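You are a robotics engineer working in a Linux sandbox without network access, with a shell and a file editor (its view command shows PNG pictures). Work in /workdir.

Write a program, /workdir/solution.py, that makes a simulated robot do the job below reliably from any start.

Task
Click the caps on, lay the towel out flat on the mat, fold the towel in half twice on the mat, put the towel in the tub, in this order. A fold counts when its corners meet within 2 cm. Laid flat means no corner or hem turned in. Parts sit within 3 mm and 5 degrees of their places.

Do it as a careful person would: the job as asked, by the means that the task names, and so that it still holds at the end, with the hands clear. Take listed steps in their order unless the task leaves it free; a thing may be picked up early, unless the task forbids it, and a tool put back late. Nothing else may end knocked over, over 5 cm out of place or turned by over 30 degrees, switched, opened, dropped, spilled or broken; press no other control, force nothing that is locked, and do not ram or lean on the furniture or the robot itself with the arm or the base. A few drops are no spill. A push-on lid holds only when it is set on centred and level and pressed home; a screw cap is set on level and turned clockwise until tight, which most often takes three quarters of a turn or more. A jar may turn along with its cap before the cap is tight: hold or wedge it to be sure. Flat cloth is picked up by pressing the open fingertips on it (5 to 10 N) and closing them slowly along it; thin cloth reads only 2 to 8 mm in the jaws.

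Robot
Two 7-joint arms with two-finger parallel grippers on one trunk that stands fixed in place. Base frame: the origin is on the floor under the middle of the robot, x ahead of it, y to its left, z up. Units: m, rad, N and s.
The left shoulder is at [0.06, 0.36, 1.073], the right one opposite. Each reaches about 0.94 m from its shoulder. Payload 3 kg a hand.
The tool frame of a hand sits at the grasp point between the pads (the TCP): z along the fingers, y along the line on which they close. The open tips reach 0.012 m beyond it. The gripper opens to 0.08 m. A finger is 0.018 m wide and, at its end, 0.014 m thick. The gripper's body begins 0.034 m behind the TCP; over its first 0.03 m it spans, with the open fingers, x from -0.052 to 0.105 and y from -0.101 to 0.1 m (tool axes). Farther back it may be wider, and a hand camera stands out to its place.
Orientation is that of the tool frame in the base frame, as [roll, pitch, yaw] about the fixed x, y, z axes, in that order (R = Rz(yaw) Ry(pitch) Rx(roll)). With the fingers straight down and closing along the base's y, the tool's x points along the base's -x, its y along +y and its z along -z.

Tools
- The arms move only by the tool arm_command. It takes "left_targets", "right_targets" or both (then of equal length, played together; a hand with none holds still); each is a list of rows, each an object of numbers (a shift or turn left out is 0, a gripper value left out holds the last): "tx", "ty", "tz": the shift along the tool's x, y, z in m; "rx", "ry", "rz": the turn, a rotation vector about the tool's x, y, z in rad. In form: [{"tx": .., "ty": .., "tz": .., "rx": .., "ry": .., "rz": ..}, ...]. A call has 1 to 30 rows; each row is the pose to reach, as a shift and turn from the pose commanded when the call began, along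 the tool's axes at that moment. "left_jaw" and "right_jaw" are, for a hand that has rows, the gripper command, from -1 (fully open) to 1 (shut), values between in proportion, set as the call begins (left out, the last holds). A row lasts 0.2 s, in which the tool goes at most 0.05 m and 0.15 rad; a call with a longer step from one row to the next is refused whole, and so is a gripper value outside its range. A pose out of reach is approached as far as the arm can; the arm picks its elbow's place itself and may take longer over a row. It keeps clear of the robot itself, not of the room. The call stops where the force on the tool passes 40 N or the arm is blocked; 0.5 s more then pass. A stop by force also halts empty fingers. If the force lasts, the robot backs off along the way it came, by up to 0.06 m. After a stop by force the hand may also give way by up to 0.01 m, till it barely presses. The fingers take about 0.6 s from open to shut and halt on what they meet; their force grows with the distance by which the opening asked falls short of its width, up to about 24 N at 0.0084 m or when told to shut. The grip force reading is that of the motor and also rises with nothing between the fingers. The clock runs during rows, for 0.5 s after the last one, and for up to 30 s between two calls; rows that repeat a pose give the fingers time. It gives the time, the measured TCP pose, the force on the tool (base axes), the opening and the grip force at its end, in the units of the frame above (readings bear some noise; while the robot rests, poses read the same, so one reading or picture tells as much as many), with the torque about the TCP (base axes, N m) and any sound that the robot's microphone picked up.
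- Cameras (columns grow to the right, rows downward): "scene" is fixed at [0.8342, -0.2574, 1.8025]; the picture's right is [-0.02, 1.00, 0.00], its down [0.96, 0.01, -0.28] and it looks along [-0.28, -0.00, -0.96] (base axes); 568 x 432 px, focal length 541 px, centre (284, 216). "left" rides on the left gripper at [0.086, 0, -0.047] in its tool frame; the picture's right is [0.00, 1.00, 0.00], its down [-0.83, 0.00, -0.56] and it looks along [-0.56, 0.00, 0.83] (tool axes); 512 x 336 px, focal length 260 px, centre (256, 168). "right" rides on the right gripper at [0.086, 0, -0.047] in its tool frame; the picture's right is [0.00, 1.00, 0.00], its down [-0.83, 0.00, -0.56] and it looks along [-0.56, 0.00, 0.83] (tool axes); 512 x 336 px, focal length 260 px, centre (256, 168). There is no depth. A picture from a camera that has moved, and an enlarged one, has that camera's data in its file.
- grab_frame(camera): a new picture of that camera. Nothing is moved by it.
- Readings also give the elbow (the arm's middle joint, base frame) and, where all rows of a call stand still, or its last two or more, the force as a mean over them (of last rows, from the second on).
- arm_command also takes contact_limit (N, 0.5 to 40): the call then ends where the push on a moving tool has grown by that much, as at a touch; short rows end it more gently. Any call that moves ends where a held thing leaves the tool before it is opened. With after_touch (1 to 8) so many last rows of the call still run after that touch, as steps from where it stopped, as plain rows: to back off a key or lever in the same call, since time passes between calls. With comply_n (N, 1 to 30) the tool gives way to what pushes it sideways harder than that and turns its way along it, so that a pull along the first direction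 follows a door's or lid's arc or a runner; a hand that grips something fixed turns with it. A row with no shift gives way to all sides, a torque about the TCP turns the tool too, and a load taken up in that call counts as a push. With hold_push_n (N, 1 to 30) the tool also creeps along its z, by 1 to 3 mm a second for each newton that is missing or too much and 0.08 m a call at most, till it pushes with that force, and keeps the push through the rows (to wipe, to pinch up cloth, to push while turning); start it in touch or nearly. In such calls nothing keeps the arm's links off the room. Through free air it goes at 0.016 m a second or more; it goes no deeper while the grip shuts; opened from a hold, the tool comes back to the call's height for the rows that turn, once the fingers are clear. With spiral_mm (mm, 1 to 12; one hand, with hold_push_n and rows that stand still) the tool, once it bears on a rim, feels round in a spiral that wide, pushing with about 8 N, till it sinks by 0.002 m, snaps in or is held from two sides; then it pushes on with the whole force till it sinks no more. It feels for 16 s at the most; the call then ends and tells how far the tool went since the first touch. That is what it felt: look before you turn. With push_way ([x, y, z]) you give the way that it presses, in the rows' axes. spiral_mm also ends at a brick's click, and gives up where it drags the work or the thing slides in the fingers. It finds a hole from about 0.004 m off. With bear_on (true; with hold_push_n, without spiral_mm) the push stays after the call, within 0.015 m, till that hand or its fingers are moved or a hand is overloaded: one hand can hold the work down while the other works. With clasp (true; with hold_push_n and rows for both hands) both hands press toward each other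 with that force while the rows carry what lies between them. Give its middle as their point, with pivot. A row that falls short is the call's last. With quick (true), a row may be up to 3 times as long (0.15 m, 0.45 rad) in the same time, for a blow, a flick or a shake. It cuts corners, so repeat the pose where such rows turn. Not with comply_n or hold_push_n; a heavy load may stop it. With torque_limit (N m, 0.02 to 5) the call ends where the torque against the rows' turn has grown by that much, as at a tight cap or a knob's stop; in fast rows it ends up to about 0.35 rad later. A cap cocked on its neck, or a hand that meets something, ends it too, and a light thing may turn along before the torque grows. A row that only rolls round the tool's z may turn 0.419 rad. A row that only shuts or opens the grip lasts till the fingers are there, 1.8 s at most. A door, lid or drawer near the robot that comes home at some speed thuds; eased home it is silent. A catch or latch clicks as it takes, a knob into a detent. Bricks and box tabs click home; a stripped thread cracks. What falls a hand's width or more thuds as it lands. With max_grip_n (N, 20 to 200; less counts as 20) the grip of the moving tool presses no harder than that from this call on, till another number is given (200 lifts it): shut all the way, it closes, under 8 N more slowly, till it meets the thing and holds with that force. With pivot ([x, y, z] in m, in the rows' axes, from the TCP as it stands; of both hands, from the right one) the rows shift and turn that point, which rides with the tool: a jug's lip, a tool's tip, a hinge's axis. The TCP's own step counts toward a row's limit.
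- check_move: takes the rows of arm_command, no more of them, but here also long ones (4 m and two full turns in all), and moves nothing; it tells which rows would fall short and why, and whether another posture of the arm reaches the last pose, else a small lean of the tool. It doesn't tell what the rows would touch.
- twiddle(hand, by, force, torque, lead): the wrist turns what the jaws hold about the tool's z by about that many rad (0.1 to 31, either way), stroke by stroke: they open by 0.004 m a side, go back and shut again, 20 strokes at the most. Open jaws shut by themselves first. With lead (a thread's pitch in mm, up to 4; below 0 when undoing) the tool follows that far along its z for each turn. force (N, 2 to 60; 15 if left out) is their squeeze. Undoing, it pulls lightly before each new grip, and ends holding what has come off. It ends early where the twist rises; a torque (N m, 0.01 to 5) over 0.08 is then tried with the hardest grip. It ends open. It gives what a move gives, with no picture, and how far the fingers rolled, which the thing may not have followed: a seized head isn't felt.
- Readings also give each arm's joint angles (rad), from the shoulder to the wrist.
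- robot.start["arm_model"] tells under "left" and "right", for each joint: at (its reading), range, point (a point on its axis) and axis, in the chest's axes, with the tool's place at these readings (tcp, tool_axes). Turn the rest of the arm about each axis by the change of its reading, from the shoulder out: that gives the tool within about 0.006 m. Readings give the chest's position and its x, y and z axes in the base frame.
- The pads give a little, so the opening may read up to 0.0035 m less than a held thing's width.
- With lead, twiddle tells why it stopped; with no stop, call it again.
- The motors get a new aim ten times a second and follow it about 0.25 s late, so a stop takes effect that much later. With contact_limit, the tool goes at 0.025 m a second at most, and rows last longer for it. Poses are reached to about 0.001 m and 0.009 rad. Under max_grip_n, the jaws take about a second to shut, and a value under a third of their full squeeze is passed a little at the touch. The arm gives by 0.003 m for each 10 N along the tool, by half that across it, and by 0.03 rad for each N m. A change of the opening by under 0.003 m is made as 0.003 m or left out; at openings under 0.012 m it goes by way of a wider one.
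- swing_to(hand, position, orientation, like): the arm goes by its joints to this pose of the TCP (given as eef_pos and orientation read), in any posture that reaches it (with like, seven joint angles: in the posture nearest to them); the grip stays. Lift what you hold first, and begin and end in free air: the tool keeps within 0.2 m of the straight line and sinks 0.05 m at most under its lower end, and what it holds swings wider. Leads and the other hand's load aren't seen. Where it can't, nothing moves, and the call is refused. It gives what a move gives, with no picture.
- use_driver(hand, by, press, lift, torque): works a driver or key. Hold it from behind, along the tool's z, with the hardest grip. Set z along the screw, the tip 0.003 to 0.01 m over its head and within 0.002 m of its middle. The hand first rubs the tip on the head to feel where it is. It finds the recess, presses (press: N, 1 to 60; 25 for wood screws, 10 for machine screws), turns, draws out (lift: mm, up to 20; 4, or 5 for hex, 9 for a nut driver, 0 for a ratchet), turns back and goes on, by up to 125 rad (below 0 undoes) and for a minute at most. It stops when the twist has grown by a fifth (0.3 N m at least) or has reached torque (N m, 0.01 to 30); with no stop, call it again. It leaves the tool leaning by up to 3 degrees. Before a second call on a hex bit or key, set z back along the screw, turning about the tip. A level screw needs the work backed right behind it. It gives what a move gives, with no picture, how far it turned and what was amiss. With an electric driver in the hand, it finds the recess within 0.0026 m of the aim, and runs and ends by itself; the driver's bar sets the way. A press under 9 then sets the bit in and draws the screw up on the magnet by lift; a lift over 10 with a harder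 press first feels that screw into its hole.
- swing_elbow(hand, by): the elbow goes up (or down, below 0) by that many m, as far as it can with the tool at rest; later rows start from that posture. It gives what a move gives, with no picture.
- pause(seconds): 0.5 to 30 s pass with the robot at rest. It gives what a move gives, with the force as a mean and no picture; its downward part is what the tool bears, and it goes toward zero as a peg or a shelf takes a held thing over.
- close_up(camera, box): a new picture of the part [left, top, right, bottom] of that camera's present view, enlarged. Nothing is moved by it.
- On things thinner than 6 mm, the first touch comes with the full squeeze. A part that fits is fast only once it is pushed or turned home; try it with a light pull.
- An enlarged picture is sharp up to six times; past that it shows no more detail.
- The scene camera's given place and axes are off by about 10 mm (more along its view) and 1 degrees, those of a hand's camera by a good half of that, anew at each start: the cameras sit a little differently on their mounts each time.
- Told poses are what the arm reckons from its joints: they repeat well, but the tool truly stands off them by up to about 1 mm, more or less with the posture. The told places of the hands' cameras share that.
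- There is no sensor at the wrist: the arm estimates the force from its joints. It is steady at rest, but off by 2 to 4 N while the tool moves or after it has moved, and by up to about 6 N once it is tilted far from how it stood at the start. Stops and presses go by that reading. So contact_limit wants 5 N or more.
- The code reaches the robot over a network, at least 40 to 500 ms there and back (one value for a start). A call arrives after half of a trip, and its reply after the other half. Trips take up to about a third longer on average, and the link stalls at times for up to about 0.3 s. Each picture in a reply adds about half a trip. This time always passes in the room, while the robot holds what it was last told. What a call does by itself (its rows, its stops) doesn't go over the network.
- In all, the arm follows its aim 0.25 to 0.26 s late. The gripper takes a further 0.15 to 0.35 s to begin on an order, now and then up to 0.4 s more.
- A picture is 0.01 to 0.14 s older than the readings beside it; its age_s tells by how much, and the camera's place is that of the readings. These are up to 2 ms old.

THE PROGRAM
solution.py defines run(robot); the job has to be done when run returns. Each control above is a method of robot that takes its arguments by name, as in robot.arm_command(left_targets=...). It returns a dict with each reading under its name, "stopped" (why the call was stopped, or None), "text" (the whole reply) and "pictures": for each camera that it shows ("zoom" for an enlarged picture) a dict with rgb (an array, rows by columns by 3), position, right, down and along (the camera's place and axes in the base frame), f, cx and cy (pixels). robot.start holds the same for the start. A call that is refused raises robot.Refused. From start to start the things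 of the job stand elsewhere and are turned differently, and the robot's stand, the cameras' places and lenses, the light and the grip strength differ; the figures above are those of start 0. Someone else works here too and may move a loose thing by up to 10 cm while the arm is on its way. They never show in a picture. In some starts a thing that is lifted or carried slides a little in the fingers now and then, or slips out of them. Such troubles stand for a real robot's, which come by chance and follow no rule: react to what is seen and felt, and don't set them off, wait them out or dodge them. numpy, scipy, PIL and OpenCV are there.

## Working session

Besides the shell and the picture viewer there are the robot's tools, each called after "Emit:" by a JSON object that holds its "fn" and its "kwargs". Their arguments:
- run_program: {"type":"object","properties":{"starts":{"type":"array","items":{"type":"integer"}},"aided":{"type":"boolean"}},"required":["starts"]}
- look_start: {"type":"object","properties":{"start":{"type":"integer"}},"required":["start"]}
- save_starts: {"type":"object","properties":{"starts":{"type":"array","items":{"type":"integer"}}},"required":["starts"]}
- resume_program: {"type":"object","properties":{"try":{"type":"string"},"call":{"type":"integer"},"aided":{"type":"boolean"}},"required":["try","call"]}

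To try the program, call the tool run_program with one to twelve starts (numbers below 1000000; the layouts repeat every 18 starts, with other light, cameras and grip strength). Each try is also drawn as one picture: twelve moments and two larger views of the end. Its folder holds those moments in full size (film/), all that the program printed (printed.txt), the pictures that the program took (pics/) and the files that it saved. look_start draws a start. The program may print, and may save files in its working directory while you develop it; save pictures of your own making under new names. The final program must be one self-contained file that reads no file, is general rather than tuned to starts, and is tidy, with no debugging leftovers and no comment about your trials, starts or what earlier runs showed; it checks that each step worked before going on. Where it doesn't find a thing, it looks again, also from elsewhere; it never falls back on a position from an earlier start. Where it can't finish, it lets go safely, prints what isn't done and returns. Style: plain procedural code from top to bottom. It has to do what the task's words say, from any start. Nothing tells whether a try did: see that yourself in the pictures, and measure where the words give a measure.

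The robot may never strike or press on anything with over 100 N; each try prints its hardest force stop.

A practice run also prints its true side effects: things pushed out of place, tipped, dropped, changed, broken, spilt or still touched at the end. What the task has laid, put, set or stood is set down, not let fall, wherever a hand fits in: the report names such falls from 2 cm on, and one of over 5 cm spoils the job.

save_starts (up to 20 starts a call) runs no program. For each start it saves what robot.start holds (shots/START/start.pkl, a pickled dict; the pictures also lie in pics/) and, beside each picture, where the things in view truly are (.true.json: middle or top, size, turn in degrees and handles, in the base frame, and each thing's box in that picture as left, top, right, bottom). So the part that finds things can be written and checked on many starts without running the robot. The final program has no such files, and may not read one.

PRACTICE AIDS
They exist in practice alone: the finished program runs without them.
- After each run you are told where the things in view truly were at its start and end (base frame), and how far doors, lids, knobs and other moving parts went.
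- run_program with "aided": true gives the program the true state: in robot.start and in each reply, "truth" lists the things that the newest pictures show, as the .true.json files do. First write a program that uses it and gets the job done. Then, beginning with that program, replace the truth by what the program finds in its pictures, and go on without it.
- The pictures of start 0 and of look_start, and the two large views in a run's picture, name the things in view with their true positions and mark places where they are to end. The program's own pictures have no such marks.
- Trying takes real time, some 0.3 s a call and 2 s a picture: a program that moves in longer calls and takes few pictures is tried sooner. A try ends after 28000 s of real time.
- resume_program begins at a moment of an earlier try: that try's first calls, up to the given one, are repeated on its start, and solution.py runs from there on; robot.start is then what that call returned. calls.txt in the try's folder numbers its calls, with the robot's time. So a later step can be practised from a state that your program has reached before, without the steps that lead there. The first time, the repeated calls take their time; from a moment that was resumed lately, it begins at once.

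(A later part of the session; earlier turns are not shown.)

```bash
cd /workdir; cat src/c_cloth.py
```

```text
# ---------------------------------------------------------------- seeing the towel

CELL = 0.001
TUB = np.array([[-0.1, 0.1, -0.1, -0.094, 0.79], [-0.1, 0.1, 0.094, 0.1, 0.79],
                [-0.1, -0.094, -0.1, 0.1, 0.79], [0.094, 0.1, -0.1, 0.1, 0.79]])


def red(view):
    """Where a picture shows the red of the towel."""
    r, g, b = channels(view)
    return (r - g > 0.28 * r + 4) & (g - b < 0.3 * (r - b) + 4)


def unhidden(view):
    """The pixels of a picture taken just now that no arm hides."""
    free = np.ones(view.rgb.shape[:2], np.uint8)
    for side in SIDES:
        centres, radii = arm_balls(side, joints_of(side)[None], opening(side))
        own = slice(-6, None) if side == view.camera else slice(None)
        for centre, radius in zip(centres[0, own], radii[own]):
            depth = (centre - view.eye) @ view.axes[:, 2]
            if depth > radius + 0.01:
                size = view.f * (radius * 1.3 + (0.003 if side == view.camera else 0.012)) / depth
                cv2.circle(free, np.int32(project(view, centre)), int(size), 0, -1)
    return free


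def bench_map(view, mask, z=MAT_TOP + 0.002):
    """A mask laid onto the bench: 1 where it holds, -1 where it does not, 0 where the bench is not seen."""
    plane = from_above(view, np.float32(mask * 2.0 - 1) * unhidden(view), W.mat + [-0.3, -0.3], (0.62, 0.86), z, CELL)
    return np.sign(plane)


def towel_in(maps):
    """The towel's outline (anticlockwise) in maps of the bench, and whether all of it was seen."""
    cloth = np.uint8((np.max(maps, 0) > 0) & (np.min(maps, 0) >= 0))
    cloth[515:, :220] = 0       # the filter bell is red as well
    found = contours_of(cv2.morphologyEx(cloth, cv2.MORPH_OPEN, np.ones((3, 3))), 3000)
    if not found:
        return None, False
    unseen = cv2.dilate(np.uint8(~np.any(maps, 0)), np.ones((7, 7)))
    ring = np.vstack([found[0], found[0][:1]])[:, ::-1] * CELL
    way = np.r_[0, np.cumsum(np.linalg.norm(np.diff(ring, axis=0), axis=1))]
    ring = np.stack([np.interp(np.arange(0, way[-1], CELL), way, column) for column in ring.T], 1)
    if cv2.contourArea(np.float32(ring), True) < 0:
        ring = ring[::-1]
    return W.mat + [-0.3, -0.3] + ring, not unseen[found[0][:, 1], found[0][:, 0]].any()


def corners_of(outline):
    """The points of an outline, each with its way inward and how much it is like a flat corner (0 to 1)."""
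    count = len(outline)
    ahead, behind = (np.roll(outline, way * 22, 0) - outline for way in (-1, 1))
    angles = np.arctan2(ahead[:, 0] * behind[:, 1] - ahead[:, 1] * behind[:, 0], (ahead * behind).sum(1)) % (2 * np.pi)
    corners = []
    for i in np.argsort(angles)[:np.sum(angles < 2.72)]:
        if all(abs(wrap(i - corner.index, count)) > 24 for corner in corners):
            (p, a, first), (q, b, second) = (line_through(outline[(i + way * np.arange(8, 45)) % count]) for way in (1, -1))
            blunt = np.hypot((outline[i] - p) @ left_of(a), (outline[i] - q) @ left_of(b))
            flaws = np.array([a @ b / 0.2, max(first, second) / 0.0028, blunt / 0.007])
            square = np.exp(-flaws @ flaws)
            inward = unit(a + b) if square > 0.2 else unit(ahead[i] + behind[i])
            corners.append(SimpleNamespace(index=i, xy=outline[i], inward=inward, angle=angles[i], square=square))
    return corners


def line_through(points):
    """The middle and the direction of a run of points, and how far they stray from that line."""
    middle = points.mean(0)
    along = np.linalg.svd(points - middle, full_matrices=False)[2][0]
    return middle, along * np.sign(along @ (points[-1] - points[0])), abs((points - middle) @ left_of(along)).max()


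def frame_of(outline):
    """The four points where the straight sides of a roughly oblong outline would meet, anticlockwise."""
    box = cv2.boxPoints(cv2.minAreaRect(np.float32(outline))).astype(float)
    box = box[np.argsort([heading(point - box.mean(0)) for point in box])]
    for reach in (0.02, 0.005):
        lines = []
        for a, b in zip(box, np.roll(box, -1, 0)):
            part = (outline - a) @ (b - a) / ((b - a) @ (b - a))
            near = (abs(part - 0.5) < 0.36) & (abs((outline - a) @ left_of(unit(b - a))) < reach)
            lines.append(line_through(outline[near] if near.sum() > 20 else np.array([a, b]))[:2])
        box = np.array([p + a * ((q - p) @ left_of(b)) / (a @ left_of(b)) for (p, a), (q, b) in zip(lines[-1:] + lines, lines)])
    return box


def area_of(outline):
    return cv2.contourArea(np.float32(outline))


def towel_view(side):
    """A new picture of a hand's camera, and its map of the towel."""
    view = look(side)
    W.view = view
    return bench_map(view, red(view))


def see_towel():
    """Look at the towel from two places or more, beginning where it was left; returns its outline."""
    maps = []
    for turn in range(8):
        held = holds_cloth("left")
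        side = "left" if W.towel[1] > W.mat[1] + 0.25 and not held else "right"
        aim = np.clip(W.towel + [0.02, 0.08 * (-1) ** turn], W.mat - [0.2, 0.15], W.mat + [0.15, 0.03 if held else 0.36])
        park(OTHER[side])
        travel(side, looking(side, aim, 0.0, 0.40 + 0.02 * (turn // 2), 0.3), 0.08)
        maps.append(towel_view(side))
        outline, whole = towel_in(maps)
        if outline is None:
            W.towel, maps = W.mat + [(0.1, 0.35), (0.0, 0.0), (-0.1, 0.3)][turn % 3], []
            continue
        W.towel = (outline.min(0) + outline.max(0)) / 2
        if held or len(maps) > (1 if whole else 3):
            return outline
    raise Unfinished("the towel was not found")


# ---------------------------------------------------------------- handling cloth

TOWEL_SIDE = 0.29
TOUCH = MAT_TOP + TIP + 0.0015  # height of the TCP with the fingertips on one layer of cloth
BITE = 0.017                    # how far from a corner's tip the fingers take it


def in_yaw_range(side, xy, yaw):
    """The same turn of the hand, as the angle that the wrist can make at a place."""
    middle = heading(xy - SHOULDER[side][:2]) + 0.78 * INWARD[side]
    return middle + wrap(yaw - middle)


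def low_poses(side, xy, closing, turns, gap):
    """Poses with the fingertips on the cloth that close about along a direction, the best first."""
    poses, costs = [], []
    for turn, half, lean in itertools.product(turns, (0.5, -0.5), (0.0, 0.2, -0.2, 0.4, -0.4, -0.6, -0.8)):
        yaw = in_yaw_range(side, xy, heading(closing) + turn + half * np.pi)
        poses.append(pose_at(xy - 0.004 * lean * toward(yaw), TOUCH + 0.005 * abs(lean), yaw, lean * toward(yaw)))
        costs.append(0.012 * abs(turn) + 0.005 * abs(lean) + 0.001 * abs(yaw))
    space = room(side, np.array(poses), gap)
    best = []
    for i in np.argsort(costs - np.minimum(space, 0.006)):
        if space[i] > 0.001 and all(abs(poses[i][3] - pose[3]) > 0.1 for pose in best):
            best.append(poses[i])
    return best


def grips_at(side, corner, bite=BITE):
    """Ways to pinch a corner, the best first: a sharp one across its tip, any from its tip inward."""
    xy, grips = corner.xy + bite * corner.inward, []
    if corner.angle < 1.95:
        gap = min(0.08, 2 * (bite + 0.009) * np.tan(max(corner.angle, 1.4) / 2) + 0.01)
        grips += [SimpleNamespace(pose=pose, gap=gap, across=True, corner=corner)
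                  for pose in low_poses(side, xy, left_of(corner.inward), (0.0, 0.2, -0.2, 0.4, -0.4), gap)]
    if not grips or corner.square < 0.2:
        grips += [SimpleNamespace(pose=pose, gap=2 * bite + 0.012, across=False, corner=corner)
                  for pose in low_poses(side, xy, corner.inward, (0.0, 0.35, -0.35, 0.7, -0.7), 2 * bite + 0.012)]
    return grips


def touch_down(poses, force):
    """Lower the fingertips until they bear on what lies at poses ({side: pose}), and press with about that force."""
    for side, pose in poses.items():
        for limit in (5, 8):
            move({side: raised(pose, -0.008)}, step=0.003, contact_limit=limit)
            if pose_of(side)[2] < pose[2] + 0.0025:
                break
    move({side: raised(pose_of(side), -0.0003 * force) for side in poses})


def bear_down(poses, depth=0.0015):
    """Lower the fingertips a little below poses ({side: pose}); the arm's give makes the force."""
    move({side: raised(pose, 0.006) for side, pose in poses.items()}, step=0.01)
    move({side: raised(pose, -depth) for side, pose in poses.items()}, step=0.004)


def set_jaws(sides, gap, rows=2, **options):
    """Bring the fingers to an opening; a stop by force halts them, so they are told again."""
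    for _ in range(3):
        if not stand(sides, rows, gap, **options)["stopped"]:
            break


def pinch(side, grip, tuck=0.0):
    """Press the open fingertips down at a corner and close them; tells whether they hold cloth."""
    corner = grip.corner
    travel(side, grip.pose, grip.gap, 0.86, tuck, 0.05)
    for deeper in (0.0, 0.004, 0.008):
        outline, _ = towel_in([towel_view(side)])
        if outline is None or np.linalg.norm(outline - corner.xy, axis=1).min() > 0.03:
            return False
        shifts = [seen.xy - corner.xy for seen in corners_of(outline) if seen.inward @ corner.inward > 0.7]
        shift = min([shift for shift in shifts if np.linalg.norm(shift) < 0.025] or [np.zeros(2)], key=np.linalg.norm)
        aims = grip.pose + np.outer([1.0, 0.6, 0.3, 0.0], [*(shift + deeper * corner.inward), 0, 0, 0, 0])
        aim = aims[np.argmax(room(side, aims, grip.gap, tuck=tuck) > -0.002)]
        move({side: raised(aim, 0.012)}, gaps={side: grip.gap + 2.5 * deeper})
        if grip.across and deeper < 0.008:
            touch_down({side: aim}, 0)
            set_jaws([side], 0.0, 3, max_grip_n=20)
        else:
            touch_down({side: aim}, 6)
            stand([side], 3, 0.0, hold_push_n=7, push_way=(-measured(side)[1][2]).tolist(), max_grip_n=20)
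        show('pinch %s %s %d lean%.1f' % ('X' if grip.across else 'R', (shift * 1000).round(), deeper * 1000, np.linalg.norm(aim[4:])), side)
        if opening(side) > 0.004:
            stand([side], 3, 0.0)
        if holds_cloth(side):
            grip.pose = aim
            move({side: raised(aim, 0.006)})
            return True
        move({side: raised(grip.pose, 0.05)}, gaps={side: grip.gap})
    return False


def let_go(*sides):
    set_jaws(sides, 0.04)
    move({side: raised(pose_of(side), 0.04) for side in sides}, step=0.03)


def smooth(xy, inward, layers=1, reach=0.04):
    """Stroke over the cloth toward a corner with shut fingertips that barely touch it."""
    first, last = xy + reach * inward, xy - 0.005 * inward
    ways = []
    for side in SIDES:
        for pose in low_poses(side, last, left_of(inward), (0.0, 0.4, -0.4, 0.8, -0.8, 1.57), 0.0)[:3]:
            way = raised(pose, W.hover) + np.outer([1, 0], [*(first - last), 0, 0, 0, 0])
            if room(side, way).min() > 0.001:
                ways.append((np.linalg.norm(pose[4:]) + 0.1 * (side == "left"), side, way))
    if ways:
        _, side, way = min(ways, key=lambda option: option[0])
        park(OTHER[side])
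        travel(side, way[0], 0.0, 0.84, above=0.06)
        move({side: raised(way[0], 0.008)}, step=0.02, rest=1)
        move({side: way}, step=0.008)
        move({side: raised(way[1], 0.05)}, gaps={side: 0.02})
    else: say('no smoothing way')


def carry(ways, **options):
    """Move hands that hold the towel; if that fails, put down what they still hold. Tells whether it worked."""
    stopped = move(ways, **options)
    if not stopped and all(map(holds_cloth, ways)):
        return True
    say('CARRY FAILED', stopped)
    for z in (None, 0.79):
        move({side: within_reach(side, pose_at(W.mat + [-0.05, 0.03 - 0.11 * INWARD[side]], z or max(pose_of(side)[2], 0.86),
                                               pose_of(side)[3])) for side in ways})
    let_go(*ways)
    return False


def laying(first, last, length):
    """Points (xy, z, part of the way) on which a hand draws cloth that hangs by a length out on the bench."""
    return [(first + (1 - left ** 2) * (last - first), TOUCH + 0.008 + left * length, 1 - left)
            for left in (1.0, 0.7, 0.4, 0.15, 0.0)]


# ---------------------------------------------------------------- spreading the towel

def lane():
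    """How far to the left of the mat's middle the towel has room beside the manifold."""
    middle, yaw, _ = W.things["manifold"]
    edge = middle[1] + 0.075 * abs(np.sin(yaw)) + 0.02 * abs(np.cos(yaw))
    return float(np.clip(edge + 0.008 + TOWEL_SIDE / 2 - W.mat[1], 0.0, 0.033))


def one_hand_way(side, grip, first, last):
    """From a grip up till the towel hangs over `first` (to the fifth pose), and down onto the bench toward `last`."""
    pose, turn = grip.pose, wrap(heading(last - first) - heading(-grip.corner.inward))
    yaw = in_yaw_range(side, last, pose[3] + turn)
    steps = [(pose[:2] + 0.03 * unit(W.towel - pose[:2]), 0.82, pose[3]), (W.towel, 1.0, (pose[3] + yaw) / 2),
             (W.towel, 1.16, yaw), (first, 1.16, yaw)] + [(xy, z, yaw) for xy, z, _ in laying(first, last, 0.38)]
    return [pose] + [within_reach(side, pose_at(*step)) for step in steps]


def hang_by_one(corners):
    """Hang the towel from the first corner that can be had and draw it out; the left hand keeps its hold."""
    lines = W.mat + [((-0.14, -0.09), (0.12, 0.27)), ((-0.12, -0.02), (0.13, 0.33)), ((-0.02, -0.03), (0.12, 0.38)),
                     ((0.12, 0.28), (-0.14, -0.07))]
    for corner, side in itertools.product(corners, SIDES):
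        for line, grip in itertools.product(lines, grips_at(side, corner)[:3]):
            way = one_hand_way(side, grip, *line)
            park(OTHER[side])
            if way_room({side: way}, {side: posture(side, grip.pose)[0][0]}) > 0.001:
                snap('one', W.view, None, [corner.xy])
                if pinch(side, grip) and carry({side: way[1:5]}, rest=3) and carry({side: way[5:]}, step=0.035):
                    W.towel = line.mean(0)
                    if side == "right" or line[1, 1] < line[0, 1]:
                        let_go(side)
                return
    raise Unfinished("no part of the towel is within reach")


def two_hand_ways(grips, span, style):
    """From two grips up till the towel hangs between the hands (to the fifth pose), and down onto the mat."""
    left, right = (grips[side].pose[:2] for side in SIDES)
    angle, middle, ways = wrap(heading(left - right) - np.pi / 2), (left + right) / 2, {}
    first, last = (W.mat + [x, style.y] for x in style.x)
    top = TOUCH + style.length + 0.04
    for side, grip in grips.items():
        out, squared = -INWARD[side], grip.pose[3] - angle
        hanging = squared + wrap(np.pi / 2 - squared, np.pi)
        steps = [(middle, 0.81, 0.0, 0), *((middle + part * (W.mat + [0.0, style.y] - middle), z, part, 1)
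                                           for part, z in ((0.33, 0.95), (0.67, top), (1.0, top + 0.01)))]
        poses = [pose_at(xy + out * (np.linalg.norm(left - right) / 2 - style.slack) * toward(np.pi / 2 + angle * (1 - part)), z,
                         grip.pose[3] + part * (hanging - grip.pose[3]), (0, -out * style.lean * leaning))
                 for xy, z, part, leaning in steps]
        poses += [pose_at(xy + [0, out * span / 2], z, hanging + part * style.back * (squared - hanging),
                          (0, -out * style.lean * (1 - part)))
                  for xy, z, part in [(first, top, 0.0)] + laying(first, last, style.length)]
        ways[side] = [grip.pose] + [within_reach(side, pose) for pose in poses]
    return ways


def peel(corner):
    """Pinch the upper of two layers behind a corner and carry it inward, so that the lower corner lies free."""
    park("left")
    for pose in low_poses("right", corner.xy + 0.06 * corner.inward, corner.inward, (0.0, 0.5, -0.5, 1.57), 0.056)[:4]:
        way = [pose + [*(ahead * corner.inward), up, 0, 0, 0] for ahead, up in ((0.0, 0.0), (0.025, 0.04), (0.075, 0.03))]
        if way_room({"right": way}, {"right": posture("right", pose)[0][0]}) > 0.001:
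            travel("right", pose, 0.056, 0.86, above=0.03)
            bear_down({"right": raised(pose, 0.0012)})
            set_jaws(["right"], 0.0, max_grip_n=20); show('peel', 'right')
            move({"right": way[1:]}, step=0.02)
            let_go("right"); own('peeled')
            return
    say('NO PEEL WAY')


def lay_styles(pair):
    """Ways to draw the hanging towel onto the mat, the best first; the same face up leaves the tips as they were."""
    if not pair.by_hem:
        return [SimpleNamespace(x=x, y=y, lean=lean, back=0, length=0.2, slack=0.0)
                for x, y in (((-0.1, 0.14), 0.08), ((-0.12, 0.11), 0.06)) for lean in (0.0, 0.45)]
    away, back = [(-0.2, 0.12), (-0.17, 0.13)], [(0.18, -0.13), (0.14, -0.14)]
    return [SimpleNamespace(x=x, y=lane(), lean=lean, back=1 if (x in away) == pair.trails_near else W.back, length=0.265, slack=0.01)
            for x in (away + back if pair.trails_near or W.away else back + away) for lean in (0.0, 0.45)]


def stretch():
    """Draw the hands apart until the cloth between them is taut; returns their distance."""
    here = {side: pose_of(side) for side in SIDES}
    line = here["left"][:2] - here["right"][:2]
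    more = (0.33 - np.linalg.norm(line)) * unit(line)
    move({side: here[side] - [*(INWARD[side] * more / 2), 0, 0, 0, 0] for side in SIDES}, step=0.004, contact_limit=5)
    return np.linalg.norm(pose_of("left")[:3] - pose_of("right")[:3])


def pairs_of(outline, corners, by_hem):
    """Pairs of corners (for the left and the right hand) at the ends of a hem or of a diagonal, the best first."""
    pairs, lefts = [], corners
    if holds_cloth("left"):
        held = pose_of("left")[:2]
        inward = unit(outline.mean(0) - held)
        lefts = [SimpleNamespace(xy=held - BITE * inward, inward=inward, angle=1.0, square=0.0)]
    for a, b in itertools.product(lefts, corners):
        span, angle = np.linalg.norm(a.xy - b.xy), abs(wrap(heading(a.xy - b.xy) - np.pi / 2))
        off = (outline - b.xy) @ left_of(unit(a.xy - b.xy))
        bulge, blunt = min(off.max(), -off.min()), max(a.angle, 1.7) + max(b.angle, 1.7) - 3.4
        if by_hem:
            fits = 0.22 < span < 0.315 and bulge < 0.03
            merit = a.square + b.square - 12 * abs(span - 0.28) - 30 * bulge - blunt - 0.2 * angle
        else:
            fits, merit = span > 0.35, span
        if fits and angle < 2.0:
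            pairs.append(SimpleNamespace(corners={"left": a, "right": b}, span=span, by_hem=by_hem, merit=merit,
                                         trails_near=off.mean() > 0))
    return sorted(pairs, key=lambda pair: -pair.merit)


def plan_two_hands(options, styles, ways_of):
    """One of each hand's grips, the right elbow's tuck and the first style for which the arms have room, or None."""
    choices = []
    for choice, tuck in itertools.product(sorted(itertools.product(*(range(len(options[side])) for side in SIDES)), key=sum),
                                          (0.0, 0.12)):
        grips = {side: options[side][i] for side, i in zip(SIDES, choice)}
        starts = {side: posture(side, grips[side].pose, tuck * (side == "right"))[0][0] for side in SIDES}
        if room_between(starts)[0] > 0.015:
            choices.append((grips, tuck, starts))
        if len(choices) == 6:
            break
    for style, (grips, tuck, starts) in itertools.product(styles, choices):
        if way_room(ways_of(grips, style), starts) > 0.001:
            return grips, tuck, style
    return None


def take_both(grips, tuck):
    park("right")
    if holds_cloth("left") or pinch("left", grips["left"]):
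        if pinch("right", grips["right"], tuck):
            return True
    else:
        let_go("left")
    return False


def hang_by_two(pair, doubled=False):
    """Hang the towel from two corners and draw it down onto the mat; tells whether the hands could try."""
    options = {side: grips_at(side, pair.corners[side]) for side in SIDES}
    if holds_cloth("left"):
        options["left"] = [SimpleNamespace(pose=pose_of("left"))]
    plan = plan_two_hands(options, lay_styles(pair), lambda grips, style: two_hand_ways(grips, pair.span - 0.025, style))
    say('pair %.3f %.3f' % (pair.merit, pair.span), plan and plan[1:])
    if plan is None:
        return False
    snap('two', W.view, None, [c.xy for c in pair.corners.values()])
    grips, tuck, style = plan
    if doubled:
        peel(min(pair.corners.values(), key=lambda corner: corner.xy[0]))
    if not take_both(grips, tuck):
        return True
    W.towel = W.mat + [0.0, style.y]
    if not carry({side: way[1:5] for side, way in two_hand_ways(grips, pair.span, style).items()}):
        return True
    span = stretch() - 0.006 if pair.by_hem else np.linalg.norm(pose_of("left")[:3] - pose_of("right")[:3])
    look('scene'); own('hang %.3f' % span)
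    starts, options = {side: joints_of(side) for side in SIDES}, []
    for style in [style] + lay_styles(pair):
        ways = {side: [pose_of(side)] + way[5:] for side, way in two_hand_ways(grips, span, style).items()}
        options.append((min(way_room(ways, starts), 0.001), ways))
        if options[-1][0] == 0.001:
            break
    space, ways = max(options, key=lambda option: option[0])
    say('lay', space, style)
    if carry({side: way[1] for side, way in ways.items()}, rest=3) and carry({side: way[2:] for side, way in ways.items()}, step=0.03):
        let_go(*(SIDES if pair.by_hem else ["right"]))
    return True


def spread_towel():
    """Lay the towel out flat on the mat; returns its corners."""
    last = None
    for _ in range(W.rounds):
        outline = see_towel()
        corners, frame, cover = corners_of(outline), frame_of(outline), area_of(outline) / TOWEL_SIDE ** 2
        sides = np.linalg.norm(frame - np.roll(frame, 1, 0), axis=1)
        lacking = np.linalg.norm(outline - frame[:, None], axis=-1).min(1)
        say('SEEN %.3f' % cover, sides.round(3), lacking.round(3), brief(corners)); own()
        if cover > 0.9 and abs(sides - TOWEL_SIDE).max() < 0.025 and lacking.max() < 0.04:
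            snap('flat', W.view, outline, frame)
            if last == "smooth":
                return frame
            for corner in named(frame):
                smooth(corner.xy, corner.inward)
            last = "smooth"
            continue
        hems = pairs_of(outline, corners, True)[:3] if last == "diagonal" or cover > 0.6 else []
        if any(hang_by_two(pair, last == "diagonal") for pair in hems):
            last = "hem"
        elif last != "diagonal" and any(map(hang_by_two, pairs_of(outline, corners, False)[:2])):
            last = "diagonal"
        elif holds_cloth("left"):
            snap('letgo', W.view, outline)
            let_go("left")
        else:
            start = W.mat + [0.12, 0.3] if last == "one" else W.towel
            hang_by_one(sorted(corners, key=lambda corner: -corner.square - 6 * np.linalg.norm(corner.xy - start) + 0.2 * abs(corner.angle - 1.57)))
            last = "one"
    outline = see_towel(); snap('last', W.view, outline); own('last')
    raise Unfinished("the towel does not lie flat")
```

```bash
cd /workdir; cat dev/dev.py; cat dev/zc.py; cat dev/w2.py; cat dev/mk.sh; cat dev/notes.sh; cat src/d_fold.py; cat dev/grid.py
```

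```text
# ---------------------------------------------------------------- development only
import time, json, pickle, os
np.set_printoptions(precision=4, suppress=True, linewidth=200)
class Log:
    def __init__(self, robot):
        self.r = robot; self.start = robot.start; self.Refused = robot.Refused; self.n = 0
        self.put('start', {}, robot.start)
    def put(self, name, kw, r):
        with open('log.jsonl', 'a') as f:
            f.write(json.dumps({'n': self.n, 'call': name, 'kw': kw, 'r': {k: v for k, v in r.items() if k not in ('pictures', 'text')}}, default=lambda o: np.asarray(o).tolist()) + '\n')
        if name == 'swing_to' and abs(np.array(r[kw['hand'] + '_joint angles']) - kw['like']).max() > 0.1: say('POSTURE', np.round(kw['like'], 2), np.round(r[kw['hand'] + '_joint angles'], 2))
        odd = [f'{k}: {v}' for k, v in r.items() if 'reach' in k or 'short' in k]
        if name != 'check_move' and ((r.get('stopped') and 'contact_limit' not in kw) or odd): say('ODD', (r.get('stopped') or '')[11:75], str(odd)[:90] if odd else '')
    def __getattr__(self, name):
        def f(**kw):
            r = getattr(self.r, name)(**kw); self.n += 1; self.put(name, kw, r); return r
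        return f
def tidy(x):
    if isinstance(x, SimpleNamespace): return '<' + ' '.join(f'{k}={tidy(v)}' for k, v in vars(x).items()) + '>'
    if isinstance(x, (tuple, list)): return '(' + ','.join(str(tidy(v)) for v in x) + ')'
    if isinstance(x, (bool, np.bool_)): return 'TF'[not x]
    if isinstance(x, (float, np.floating)): return '%.4g' % x
    if isinstance(x, np.ndarray): return np.round(x, 3)
    return x
def guarded(job):
    import traceback
    try: job()
    except Unfinished as e: say('UNFINISHED', e)
    except Exception: say('CRASH', traceback.format_exc()[-900:])
    keep()
def say(*a):
    with open('notes.txt', 'a') as f:
        print('[%d %.0fs]' % (getattr(getattr(W, 'robot', None), 'n', 0), getattr(W, 'now', {}).get('t', 0)), *[tidy(x) for x in a], file=f)
def thing(name):
    return [t for t in W.now.get('truth', []) if t['name'] == name]
def show(tag, side):
    say(tag, side[0], 'z%.1f' % ((pose_of(side)[2] - 0.752) * 1000), 'F%.1f' % W.now[side + '_contact_force'][2], 'gap%.1f' % (1000 * opening(side)), 'STOP' if W.now.get('stopped') else '')
def own(tag=''):
    t = thing('towel')
    say('true', tag, ' '.join('(%d,%d,%d)' % tuple(c) for c in np.round((np.array(t[0]['own_corners']) - [*W.mat, TABLE]) * 1000)) + ' open %s' % t[0]['lies_open'] if t else None)
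def which():
    L = {0: 0.663, 1: 0.4811, 2: 0.4093, 3: 0.4069, 4: 0.5888, 5: 0.5664, 6: 0.5196, 7: 0.4851, 8: 0.4822, 9: 0.4817, 10: 0.5131, 11: 0.4842, 12: 0.6504, 13: 0.6041, 14: 0.4091, 15: 0.5896, 16: 0.6065, 17: 0.6792}
    return min(L, key=lambda s: abs(L[s] - W.robot.start['left_eef_pos'][0]))
def keep():
    pickle.dump({k: v for k, v in vars(W).items() if k not in ('robot', 'now', 'view')}, open('state.pkl', 'wb'))
def quick_begin(robot, s=None):
    begin(Log(robot))
    s = which() if s is None else s
    f = f'/workdir/cache/{s}.pkl'
    if os.path.exists(f): vars(W).update(pickle.load(open(f, 'rb')))
    else:
        find_mat(); keep(); say('calibrated')
def last():
    return {k: v for k, v in W.last.items() if k != 'pictures'}
NPIC = [0]
def snap(tag, view, outline=None, marks=()):
    "top view with marks; x runs up, y runs left as the robot sees it"
    im = from_above(view, view.rgb, W.mat + [-0.3, -0.3], (0.56, 0.86), MAT_TOP + 0.002, CELL).copy()
    px = lambda p: tuple(int(v) for v in ((np.asarray(p)[:2] - W.mat + 0.3) / CELL)[::-1])
    if outline is not None:
        for p in outline[::4]: cv2.circle(im, px(p), 0, (255, 255, 255), -1)
    for p in marks: cv2.circle(im, px(p), 4, (255, 255, 0), 1)
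    im = im[::-1, ::-1].copy()
    t = thing('towel')
    for k, c in enumerate(t[0]['own_corners'] if t else []):
        q = np.array(px(c)); q = (im.shape[1] - 1 - int(q[0]), im.shape[0] - 1 - int(q[1]))
        cv2.circle(im, q, 2, (0, 255, 255), -1); cv2.putText(im, '%d:%d' % (k, round((c[2] - MAT_TOP) * 1000)), (q[0] + 4, q[1] - 4), 0, 0.45, (0, 255, 255), 1)
    NPIC[0] += 1
    cv2.imwrite('s%02d_%s.jpg' % (NPIC[0], tag), im[..., ::-1])
def brief(corners):
    return ' '.join('(%d,%d:%d)' % (*((c.xy - W.mat) * 1000), c.square * 100) for c in corners)
def resume_begin(robot, run):
    s = int(run.split('start')[1]) % 18
    log = Log(robot); now = dict(robot.start)
    first = json.loads(open(f'/workdir/runs/{run}/log.jsonl').readline())['r']
    log.start = pickle.load(open(f'/workdir/shots/{s}/start.pkl', 'rb'))
    begin(log); W.now.update({k: v for k, v in now.items()})
    vars(W).update(pickle.load(open(f'/workdir/runs/{run}/state.pkl', 'rb')))
def peek(tag, side, xy, half=0.05, z=0.745):
    "enlarged picture round a point"
    v = close_look(side, [[xy[0] + a, xy[1] + b, z] for a in (-half, half) for b in (-half, half)], 2)
    NPIC[0] += 1
    cv2.imwrite('s%02d_%s.jpg' % (NPIC[0], tag), v.rgb[..., ::-1])
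    return v
def true_corners():
    return np.array(thing('towel')[0]['own_corners'])
def variant():
    for k in range(20):
        try: os.mkdir(f'/workdir/dev/lock{k}'); return k
        except FileExistsError: pass
def replay(run, numbers):
    L = [json.loads(l) for l in open(f'/workdir/runs/{run}/log.jsonl')]
    for n in numbers:
        if L[n]['call'] not in ('grab_frame', 'close_up'): call(L[n]['call'], **L[n]['kw'])
def true_things():
    T = [t for c in ('scene', 'left', 'right') for t in json.load(open(f'/workdir/shots/{which()}/pics/000_{c}.true.json'))['things']]
    m = [t for t in T if t['name'] == 'glue manifold'][0]
    W.things['manifold'] = (np.array(m['centre'][:2]), np.radians(m['yaw']), MANIFOLD)
    W.things['tub'] = (W.mat + [-0.1, 0.325], 0.0, TUB)
def tcorner(k):
    C = true_corners()[:, :2]
    return C[k], unit(C[k - 2] - C[k])
def tstate(tag, k):
    if not thing('towel'): return say(tag, 'unseen')
    C = true_corners()
    say(tag, 'k%d' % k, 'sides %d %d diag %d z %d' % tuple(1000 * v for v in (*(np.linalg.norm(C[k, :2] - C[(k + j) % 4, :2]) for j in (1, 3, 2)), C[k, 2] - MAT_TOP)), ((C[k, :2] - W.mat) * 1000).round())
def meet(tag):
    if not thing('towel'): return say(tag, 'unseen')
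    C = true_corners(); own(tag)
    say('   dist', [int(1000 * np.linalg.norm(C[i] - C[j])) for i, j in itertools.combinations(range(4), 2)])
def side_view(tag, side, xy, yaw=0.0, d=0.25, half=0.12):
    travel(side, looking(side, xy, yaw, d, 0.7), 0.08); peek(tag, side, xy, half)
def jaws(sides, gap, **o):
    for _ in range(3):
        if not stand(sides, 2, gap, **o)['stopped']: break
def shift(sides, by, **o):
    move({s: pose_of(s) + [*by, 0, 0, 0] for s in sides}, **o)
def flat_grips(side, xy, along, gap, layers=1):
    poses = []
    for lean, half in itertools.product((0.0, 0.2, 0.4, 0.55), (0.5, -0.5)):
        yaw = in_yaw_range(side, xy, heading(along) + half * np.pi)
        way = toward(yaw) * np.sign(toward(yaw)[1]) * INWARD[side]
        poses.append(pose_at(xy + 0.004 * lean * way, TOUCH + 0.005 * lean + 0.0012 * (layers - 1), yaw, lean * way))
    return [SimpleNamespace(pose=pose) for pose, space in zip(poses, room(side, np.array(poses), gap)) if space > 0.001]
def bear_down(poses, depth=0.0015):
    move({s: raised(p, 0.006) for s, p in poses.items()}, step=0.01)
    move({s: raised(p, -depth) for s, p in poses.items()}, step=0.004)
def lift_fold(frame, gap=0.056, inset=0.02, bias=0.015):
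    nr, fr, fl, nl = (c.xy for c in named(frame))
    mids = {'left': (nl + fl) / 2, 'right': (nr + fr) / 2}
    v = unit(mids['left'] - mids['right']); u = -left_of(v)
    options = {s: flat_grips(s, mids[s] + INWARD[s] * inset * v + bias * u, u, gap) for s in SIDES}
    c0 = (mids['left'] + mids['right']) / 2 + bias * u
    def ways_of(grips, style):
        last = W.mat + [-0.07, c0[1] - W.mat[1]]; first = last + 0.15 * u
        steps = [(c0, TOUCH + 0.06, 0), (c0, TOUCH + 0.13, 0), (first, TOUCH + 0.165, 0)] + laying(first, last, 0.145)
        return {s: [g.pose] + [within_reach(s, pose_at(g.pose[:2] + xy - c0, z + (g.pose[2] - TOUCH) + 0.003 * part, g.pose[3], g.pose[4:] - part * style * u)) for xy, z, part in steps] for s, g in grips.items()}
    grips, tuck, style = plan_two_hands(options, [0.0], ways_of)
    say('plan', [g.pose for g in grips.values()], tuck, style)
    park('right')
    for s in SIDES: travel(s, grips[s].pose, gap, 0.84, tuck * (s == 'right'), 0.02)
    bear_down({s: g.pose for s, g in grips.items()})
    jaws(SIDES, 0.0, max_grip_n=20)
    for s in SIDES: show('pinched', s)
    meet('pinched')
    if not all(opening(s) > 0.001 for s in SIDES): raise Unfinished('no hold')
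    ways = ways_of(grips, style)
    move({s: w[1:4] for s, w in ways.items()}, step=0.025, rest=2); meet('up')
    move({s: w[4:] for s, w in ways.items()}, step=0.02)
    jaws(SIDES, 0.03, max_grip_n=200)
    move({s: [pose_of(s) + [0, 0, 0.006, 0, 0, 0], pose_of(s) + [*(-0.045 * u), 0.004, 0, 0, 0], pose_of(s) + [*(-0.05 * u), 0.06, 0, 0, 0]] for s in SIDES}, step=0.015)
    for s in SIDES: peek('off', s, pose_of(s)[:2], 0.1)
    W.towel = W.mat; outline = see_towel(); snap('fold1', W.view, outline); meet('fold1')
    return frame_of(outline)
def pull_top(frame, w0=0.142, short=0.0):
    nr, fr, fl, nl = (c.xy for c in named(frame))
    ends = {'left': (nl, fl), 'right': (nr, fr)}; v = unit(fl - fr); u = -left_of(v)
    m = {s: 2 * (np.linalg.norm(b - a) - w0) for s, (a, b) in ends.items()}; say('mismatch', list(m.values()))
    options = {s: flat_grips(s, ends[s][1] - (m[s] + 0.035) * u + INWARD[s] * 0.025 * v, u, 0.0, 2) for s in SIDES}
    ways_of = lambda grips, style: {s: [g.pose, g.pose + [*((m[s] - short) * u), 0, 0, 0, 0]] for s, g in grips.items()}
    grips, tuck, _ = plan_two_hands(options, [0], ways_of); park('right')
    for s in SIDES: travel(s, grips[s].pose, 0.0, 0.84, tuck * (s == 'right'), 0.02)
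    bear_down({s: g.pose for s, g in grips.items()})
    for s in SIDES: show('down', s); peek('down', s, pose_of(s)[:2], 0.1)
    move({s: pose_of(s) + [*((m[s] - short) * u), 0, 0, 0, 0] for s in SIDES}, step=0.006)
    shift(SIDES, [0, 0, 0.06])
    for s in SIDES: peek('pulled', s, pose_of(s)[:2], 0.1)
    W.towel = W.mat; outline = see_towel(); snap('fold1', W.view, outline); meet('pulled')
    frame = frame_of(outline); say('sides', np.linalg.norm(frame - np.roll(frame, 1, 0), axis=1))
    return frame
def scoop(side, edge, inward, gap=0.05, tilt=0.05, yaw=None, layers=2, steps=3, out=0.006):
    yaw = heading(inward) - np.pi / 2 if yaw is None else yaw
    pose = pose_at(edge + (gap / 2 - out) * inward, TOUCH + 0.0006 * layers, yaw, tilt * inward)
    travel(side, pose, gap, 0.82, 0, 0.02)
    bear_down({side: pose}, 0.003); show('scoop down', side)
    for k in range(steps):
        shift([side], [*(gap / 2 / steps * inward), 0], step=0.002, gaps={side: gap * (1 - (k + 1) / steps)}, max_grip_n=200); show('closing', side)
    jaws([side], 0.0, max_grip_n=20); show('shut', side); peek('scoop', side, edge, 0.09); meet('scoop')
    return pose_of(side)
def run(robot):
    v = variant()
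    quick_begin(robot); true_things()
    W.towel = W.mat + [0.12, 0.33]; W.rounds = 5; W.away = v % 4 != 3; W.back = -1; W.hover = (0.001, 0.002, 0.003)[v % 3]
    say('hover', W.hover, 'away', W.away)
    guarded(spread_towel)
#!/bin/bash
cd /workdir; rm -rf dev/lock*; cat src/[a-y]_*.py dev/dev.py "$@" > solution.py; python3 -m py_compile solution.py; date
#!/bin/bash
for d in "$@"; do echo == ${d#runs/}; grep -v "POSTURE\|\] lay 0.001" $d/notes.txt | grep -v "${SKIP:-zzzz}" | grep "${ONLY:-.}" | sed 's/^\[\([0-9]*\) [0-9]*s\]/\1/; s/  */ /g; s/\b0\.\([0-9]\)/.\1/g' | cut -c1-${CUT:-125}; done


# ---------------------------------------------------------------- folding

def mirrored(xy, a, b):
    """A point's image in the fold that takes point a onto point b."""
    across = unit(b - a)
    return xy + 2 * (((a + b) / 2 - xy) @ across) * across


def named(frame):
    """The corners of an oblong as near right, far right, far left, near left."""
    frame = np.roll(frame, -np.argmin(frame.sum(1)), 0)
    return [SimpleNamespace(xy=xy, inward=unit(unit(before - xy) + unit(after - xy)), angle=np.pi / 2, square=1.0)
            for before, xy, after in zip(np.roll(frame, 1, 0), frame, np.roll(frame, -1, 0))]


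def fold_way(side, pose, goal, turn, height, lean=(0.0, 0.0)):
    """From a grip over an arch to a point, turning the hand on the way."""
    steps = [(0.1, 0.45), (0.3, 0.85), (0.5, 1.0), (0.7, 0.85), (0.9, 0.45), (1.0, 0.0)]
    return [pose] + [within_reach(side, pose_at(pose[:2] + part * (goal - pose[:2]), TOUCH + 0.006 + rise * height,
                                                pose[3] + part * turn, pose[4:] + part * (lean - pose[4:])))
                     for part, rise in steps]
import sys, glob, re
from PIL import Image, ImageDraw
run, pat, cols, w = sys.argv[1], sys.argv[2], int(sys.argv[3]), int(sys.argv[4])
only = [int(a) for a in sys.argv[5:]]
dirs = sorted(glob.glob(f'/workdir/runs/{run}_start*'), key=lambda d: int(d.split('start')[1]))
dirs = [d for d in dirs if not only or int(d.split('start')[1]) in only]
h = int(w * 0.72)
M = Image.new('RGB', (w * cols, h * len(dirs)))
for r, d in enumerate(dirs):
    for c, f in enumerate([f for f in sorted(glob.glob(d + '/s[0-9]*.jpg')) if re.search(pat, f.split('/')[-1])][:cols]):
        i = Image.open(f).convert('RGB')
        if i.size == (860, 560): i = i.crop((60, 20, 810, 560))
        s = min(w / i.width, h / i.height); i = i.resize((int(i.width * s), int(i.height * s)), Image.LANCZOS)
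        t = d.split('start')[1] + '/' + f.split('/')[-1][1:-4]; D = ImageDraw.Draw(i); D.rectangle([0, 0, 6 * len(t) + 4, 12], fill=0); D.text((2, 0), t, fill=(255, 255, 0))
        M.paste(i, (w * c, h * r))
M.save('/workdir/pics/m.png')
```

```bash
cd /workdir; cat dev/z5.py dev/z7.py dev/z8.py; for s in 11 17 4; do echo == $s; cut -c1-220 runs/045_start$s/notes.txt | head -50; done
```

```text
def job():
    W.towel = W.mat
    outline = see_towel(); frame = frame_of(outline); meet('flat')
    frame = lift_fold(frame); keep()
    frame = pull_top(frame); keep()
    side_view('fold1', 'right', W.towel, 0.3, 0.35, 0.16)
def run(robot):
    resume_begin(robot, '022_start0')
    guarded(job)
def job():
    M = W.mat; y = np.array([0, 1.0]); R = 'right'
    p = scoop(R, M + [-0.014, -0.149], y)
    at = lambda yy, z, t=0.0: pose_at((p[0], M[1] + yy), TOUCH + z, p[3], -t * y)
    y0 = p[1] - M[1]; y1 = -y0 + 0.005
    move({R: [at(y0 + 0.01, 0.05), at(y0 + 0.05, 0.10, 0.3), at(0.0, 0.115, 0.5), at(0.06, 0.085, 0.5), at(y1 - 0.01, 0.04, 0.45)]}, step=0.02, rest=1)
    peek('over', R, M, 0.3); meet('over')
    move({R: [at(y1, 0.012, 0.3)]}, step=0.01); peek('landed', R, M, 0.3); meet('landed')
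    jaws([R], 0.04, max_grip_n=200); shift([R], [0, 0.01, 0.05]); peek('off', R, M, 0.3); meet('off')
    side_view('fold2', R, M + [0, 0.08], 0.6, 0.3, 0.12); meet('end')
def run(robot):
    resume_begin(robot, '034_start0')
    guarded(job)
def corner_to_tub(xy, inward):
    R = 'right'; T = np.array([0.54, 0.073])
    yaw = wrap(heading(inward), np.pi)
    p = pose_at(xy, TOUCH, yaw); say('room', room(R, p, 0.08))
    q = pose_at(xy - 0.03 * inward, TOUCH - 0.0015, yaw)
    travel(R, q, 0.08, 0.82, 0, 0.03)
    bear_down({R: q}, 0.002); show('mat', R); z = pose_of(R)[2]
    move({R: raised(pose_of(R), 0.006)}); move({R: [pose_at(xy - 0.02 * inward, z + 0.001, yaw), pose_at(xy, z + 0.0006, yaw)]}, step=0.006); show('down', R); peek('down', R, xy, 0.08)
    jaws([R], 0.0, max_grip_n=20); show('shut', R); peek('shut', R, xy, 0.08); meet('shut')
    at = lambda xy, z: pose_at(xy, z, p[3])
    move({R: [at(p[:2] + 0.01 * inward, 0.80), at(p[:2] + 0.06 * inward, 0.90), at(p[:2] + 0.08 * inward, 0.99)]}, step=0.02, rest=1); meet('up')
    move({R: [at(T + 0.03 * inward, 0.99), at(T + 0.03 * inward, 0.92)]}, step=0.025); peek('in', R, T, 0.3); meet('in')
    last = T - 0.07 * inward
    move({R: [at(T, 0.87), at(T + 0.7 * (last - T), 0.81), at(last, 0.768)]}, step=0.015); peek('down', R, T, 0.3); meet('down')
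    jaws([R], 0.03, max_grip_n=200); shift([R], [0, 0, 0.08]); meet('off'); peek('off', R, last, 0.08)
    press_flat({R: at(last - 0.012 * inward, TOUCH + 0.007)}); meet('pressed')
    travel(R, looking(R, T, 0.0, 0.3, 0.25), 0.08); peek('tub', R, T, 0.12); meet('end')
def job():
    M = W.mat
    corner_to_tub(M + [0.034, 0.133], unit([-1, -1]))
def run(robot):
    resume_begin(robot, '037_start0')
    guarded(job)
== 11
[0 0s] hover 0.001 away T
[7 7s] SEEN 0.266 [0.174 0.149 0.175 0.143] [0.019 0.022 0.03  0.013] (202,314:0) (214,312:0) (145,439:76) (212,318:0) (153,231:1) (89,257:0) (95,373:0) (232,362:0) (73,289:0) (66,348:0) (211,278:0) (215,401:0)
[7 7s] true  (120,321,1) (110,273,17) (123,254,14) (145,444,1) open 0.28
[14 18s] pinch X [-0.  3.] 0 lean0.0 l z0.8 F-1.1 gap2.4 
[20 31s] SEEN 0.511 [0.351 0.172 0.252 0.217] [0.038 0.032 0.044 0.029] (-80,2:86) (132,315:4) (110,326:0) (-100,147:0) (71,77:0)
[20 31s] true  (23,153,2) (-82,1,2) (49,184,2) (135,341,18) open 0.47
[20 31s] pair 0.406 0.406 (0,<x=(-0.12,0.11) y=0.06 lean=0 back=0 length=0.2 slack=0>)
[28 49s] pinch X [-2. -1.] 0 lean0.0 r z1.5 F0.5 gap2.6 
[31 52s] true hang 0.374 (0,61,58) (-1,-137,253) (1,59,58) (-1,259,260) open 0.22
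[31 52s] lay 0.001 <x=(-0.12,0.11) y=0.06 lean=0 back=0 length=0.2 slack=0>
[39 66s] SEEN 0.477 [0.288 0.25  0.284 0.255] [0.008 0.179 0.004 0.006] (130,-136:0) (107,230:15) (-73,62:70) (127,208:0) (69,203:0) (135,-114:0)
[39 66s] true  (-76,62,4) (122,-134,6) (-73,61,2) (108,258,17) open 0.45
[39 66s] pair 0.388 0.273 (0,<x=(-0.2,0.12) y=0 lean=0 back=-1 length=0.265 slack=0.01>)
[44 78s] peel r z3.9 F5.1 gap0.0 
[47 82s] true peeled (-72,65,3) (122,-130,2) (-73,60,2) (108,258,17) open 0.45
[56 96s] pinch X [ 2. -2.] 0 lean0.0 r z1.7 F-0.5 gap4.0 
[60 102s] true hang 0.252 (0,-143,320) (-6,-154,87) (-1,-139,320) (0,142,325) open 0.15
[60 102s] lay 0.001 <x=(-0.2,0.12) y=0 lean=0 back=-1 length=0.265 slack=0.01>
[73 125s] SEEN 0.382 [0.321 0.16  0.45  0.205] [0.01  0.101 0.13  0.028] (177,107:0) (-87,-159:0) (139,-120:0) (121,-133:0)
[73 125s] true  (126,-140,5) (-89,-163,13) (108,-136,5) (171,113,27) open 0.4
[73 125s] pair 0.377 0.377 (0,<x=(-0.12,0.11) y=0.06 lean=0 back=0 length=0.2 slack=0>)
[87 149s] SEEN 0.387 [0.242 0.159 0.626 0.419] [0.008 0.103 0.271 0.007] (178,110:0) (-88,-160:0) (137,-123:0) (118,-132:0)
[87 149s] true  (126,-140,5) (-89,-163,13) (108,-136,5) (171,113,27) open 0.4
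[87 149s] pair -0.690 0.237 (0,<x=(-0.2,0.12) y=0 lean=0.45 back=1 length=0.265 slack=0.01>)
[92 163s] peel r z5.9 F7.0 gap3.2 
[95 167s] true peeled (23,-117,3) (-90,-162,13) (3,-106,5) (184,79,25) open 0.36
[110 187s] true last (23,-117,3) (-90,-162,13) (3,-106,5) (184,79,25) open 0.36
[110 187s] UNFINISHED the towel does not lie flat
== 17
[0 0s] hover 0.001 away T
[7 8s] SEEN 0.277 [0.136 0.183 0.139 0.187] [0.023 0.02  0.01  0.02 ] (155,460:74) (41,285:0) (214,354:0) (92,258:0) (43,385:0) (70,397:0) (170,293:0) (207,397:0) (35,364:0) (102,418:0)
[7 8s] true  (88,341,1) (99,260,18) (66,310,25) (156,463,1) open 0.28
[14 24s] pinch X [1. 3.] 0 lean0.2 l z1.8 F0.0 gap2.5 
[20 39s] SEEN 0.566 [0.36  0.194 0.374 0.134] [0.07  0.055 0.037 0.041] (-99,-57:85) (126,252:5) (106,264:0) (-120,92:0) (21,-25:0)
[20 39s] true  (10,113,2) (-101,-58,5) (25,114,2) (128,282,17) open 0.55
[20 39s] pair 0.412 0.412 (0,<x=(-0.12,0.11) y=0.06 lean=0 back=0 length=0.2 slack=0>)
[28 58s] pinch X [-0.  2.] 0 lean0.0 r z3.3 F2.6 gap0.0 
[34 69s] pinch X [-2.  2.] 4 lean0.0 r z1.3 F2.1 gap2.5 
[37 73s] true hang 0.374 (-3,49,70) (0,-120,274) (-1,48,71) (0,260,258) open 0.24
[37 73s] lay 0.001 <x=(-0.12,0.11) y=0.06 lean=0 back=0 length=0.2 slack=0>
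[45 88s] SEEN 0.470 [0.257 0.237 0.276 0.257] [0.006 0.159 0.003 0.003] (100,-131:0) (111,234:10) (-62,50:75) (129,-118:0) (132,214:0) (87,-104:0) (131,-87:0) (134,-62:0) (71,200:0)
[45 88s] true  (-65,51,4) (103,-133,15) (-62,48,2) (110,260,16) open 0.44
[45 88s] pair 0.478 0.277 (0,<x=(-0.2,0.12) y=0 lean=0 back=-1 length=0.265 slack=0.01>)
[50 100s] peel r z3.4 F5.3 gap0.0 
[53 105s] true peeled (-51,53,4) (102,-133,16) (-62,48,2) (111,260,16) open 0.44
[62 124s] pinch X [ 2. -2.] 0 lean0.0 r z1.5 F1.3 gap3.6 
[66 131s] true hang 0.262 (-1,-139,330) (11,-143,75) (0,-144,326) (0,147,324) open 0.14
[66 131s] lay 0.001 <x=(-0.2,0.12) y=0 lean=0 back=-1 length=0.265 slack=0.01>
[79 160s] SEEN 0.451 [0.387 0.226 0.397 0.128] [0.003 0.157 0.087 0.007] (-104,-139:0) (170,131:0) (164,-125:0) (143,-128:0)
[79 160s] true  (148,-134,13) (-109,-137,11) (142,-132,12) (161,134,32) open 0.47
[79 160s] pair 0.387 0.387 (0,<x=(-0.12,0.11) y=0.06 lean=0 back=0 length=0.2 slack=0>)
[93 187s] SEEN 0.453 [0.388 0.232 0.4   0.125] [0.003 0.161 0.084 0.007] (-105,-140:0) (169,133:0) (161,-129:0)
[93 187s] true  (148,-134,13) (-109,-137,11) (142,-132,12) (161,134,32) open 0.47
[93 187s] pair -0.426 0.262 (0,<x=(-0.2,0.12) y=0 lean=0 back=1 length=0.265 slack=0.01>)
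[98 199s] peel r z3.5 F4.5 gap2.2 
[101 204s] true peeled (163,-131,3) (-99,-145,23) (124,-81,81) (178,124,20) open 0.45
[110 221s] pinch R [0. 0.] 0 lean0.4 l z5.1 F6.0 gap11.2 
[119 239s] pinch X [5. 2.] 0 lean0.0 r z1.3 F1.4 gap3.6 
[123 246s] true hang 0.261 (2,-149,328) (18,-153,82) (-45,117,51) (5,113,331) open 0.1
[123 246s] lay 0.001 <x=(-0.2,0.12) y=0 lean=0 back=1 length=0.265 slack=0.01>
[125 249s] ODD row 16 (left hand): the held thing left the tool; the commanded  
[125 253s] CARRY FAILED stopped in row 16 (left hand): the held thing left the tool; the commanded pose is now the measured one
[144 280s] true last (-82,-88,5) (-134,-156,2) (-141,140,7) (102,34,30) open 0.58
[144 280s] UNFINISHED the towel does not lie flat
== 4
[0 0s] hover 0.002 away T
[7 8s] SEEN 0.263 [0.135 0.166 0.136 0.182] [0.014 0.02  0.01  0.019] (180,385:75) (129,355:0) (82,198:0) (47,234:0) (89,347:0) (216,270:0) (56,331:0) (124,351:0) (219,319:0) (157,213:0) (46,270:0)
[7 8s] true  (97,287,1) (77,212,3) (64,239,19) (178,388,1) open 0.28
[14 23s] pinch X [ 0. -0.] 0 lean0.0 l z-0.1 F-0.9 gap1.8 
[20 37s] SEEN 0.340 [0.316 0.124 0.32  0.101] [0.068 0.014 0.    0.026] (139,269:0) (-58,7:36) (-77,150:37) (22,291:5) (69,291:0) (-5,15:0)
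[20 37s] true  (-44,116,14) (-62,6,2) (78,213,1) (133,330,30) open 0.38
[20 37s] pair 0.388 0.388 None
[20 37s] pair 0.357 0.357 None
[28 58s] POSTURE [ 0.07 -0.1  -0.    2.2   0.02  1.34  0.06] [ 0.19 -0.1  -0.12  2.2   0.01  1.35  0.08]
[30 63s] SEEN 0.378 [0.268 0.127 0.399 0.155] [0.07  0.015 0.026 0.012] (-59,6:16) (158,320:0) (-78,145:37) (22,287:2) (-7,13:0) (165,300:0)
[30 63s] true  (-45,116,14) (-62,6,2) (78,212,1) (150,325,4) open 0.39
[30 63s] pair 0.383 0.383 (0,<x=(-0.12,0.11) y=0.06 lean=0 back=0 length=0.2 slack=0>)
[31 69s] tight way -0.002489
[38 85s] pinch X [-10.   1.] 0 lean0.0 l z0.2 F1.1 gap2.5 
[40 86s] POSTURE [-0.07 -0.03  0.    2.78 -0.    0.39 -0.88] [-0.28 -0.03  0.22  2.78  0.01  0.39 -0.9 ]
[46 99s] pinch X [-2.  3.] 0 lean0.0 r z1.5 F-0.5 gap2.5 
[49 103s] true hang 0.343 (-24,-15,175) (0,-122,269) (19,79,69) (0,247,261) open 0.24
[49 103s] lay 0.001 <x=(-0.12,0.11) y=0.06 lean=0 back=0 length=0.2 slack=0>
[57 118s] SEEN 0.434 [0.037 0.297 0.4   0.208] [0.005 0.036 0.033 0.025] (126,-132:0) (108,216:11) (139,194:0) (-34,75:13) (-14,6:0) (145,-100:0) (109,-119:0)
[57 118s] true  (-17,17,2) (114,-132,2) (-37,76,2) (110,246,20) open 0.41
[57 118s] pair -0.833 0.226 None
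[59 126s] tight way 0.002382
[62 131s] POSTURE [ 0.16 -0.06 -0.01  2.15  0.04  1.35  0.13] [ 0.04 -0.06  0.11  2.14  0.04  1.35  0.13]
[67 138s] SEEN 0.434 [0.09  0.375 0.423 0.185] [0.057 0.048 0.001 0.129] (131,246:0) (123,-131:0) (-33,74:4) (-15,3:0) (141,-107:0)
[67 138s] true  (-17,17,2) (114,-132,2) (-37,76,2) (121,246,1) open 0.42
[67 138s] pair -0.828 0.239 (0,<x=(-0.2,0.12) y=0 lean=0.45 back=-1 length=0.265 slack=0.01>)
[72 152s] peel r z3.4 F3.3 gap2.9 
[75 157s] true peeled (35,69,4) (117,-129,2) (25,70,2) (95,239,1) open 0.35
[77 161s] tight way 0.005159
[89 182s] POSTURE [-0.12  0.03 -0.01  2.04 -0.04  1.37 -0.11] [-0.01  0.02 -0.12  2.05 -0.04  1.36 -0.12]
[91 185s] true last (35,69,4) (117,-129,2) (25,70,2) (95,239,1) open 0.35
[91 185s] UNFINISHED the towel does not lie flat
```

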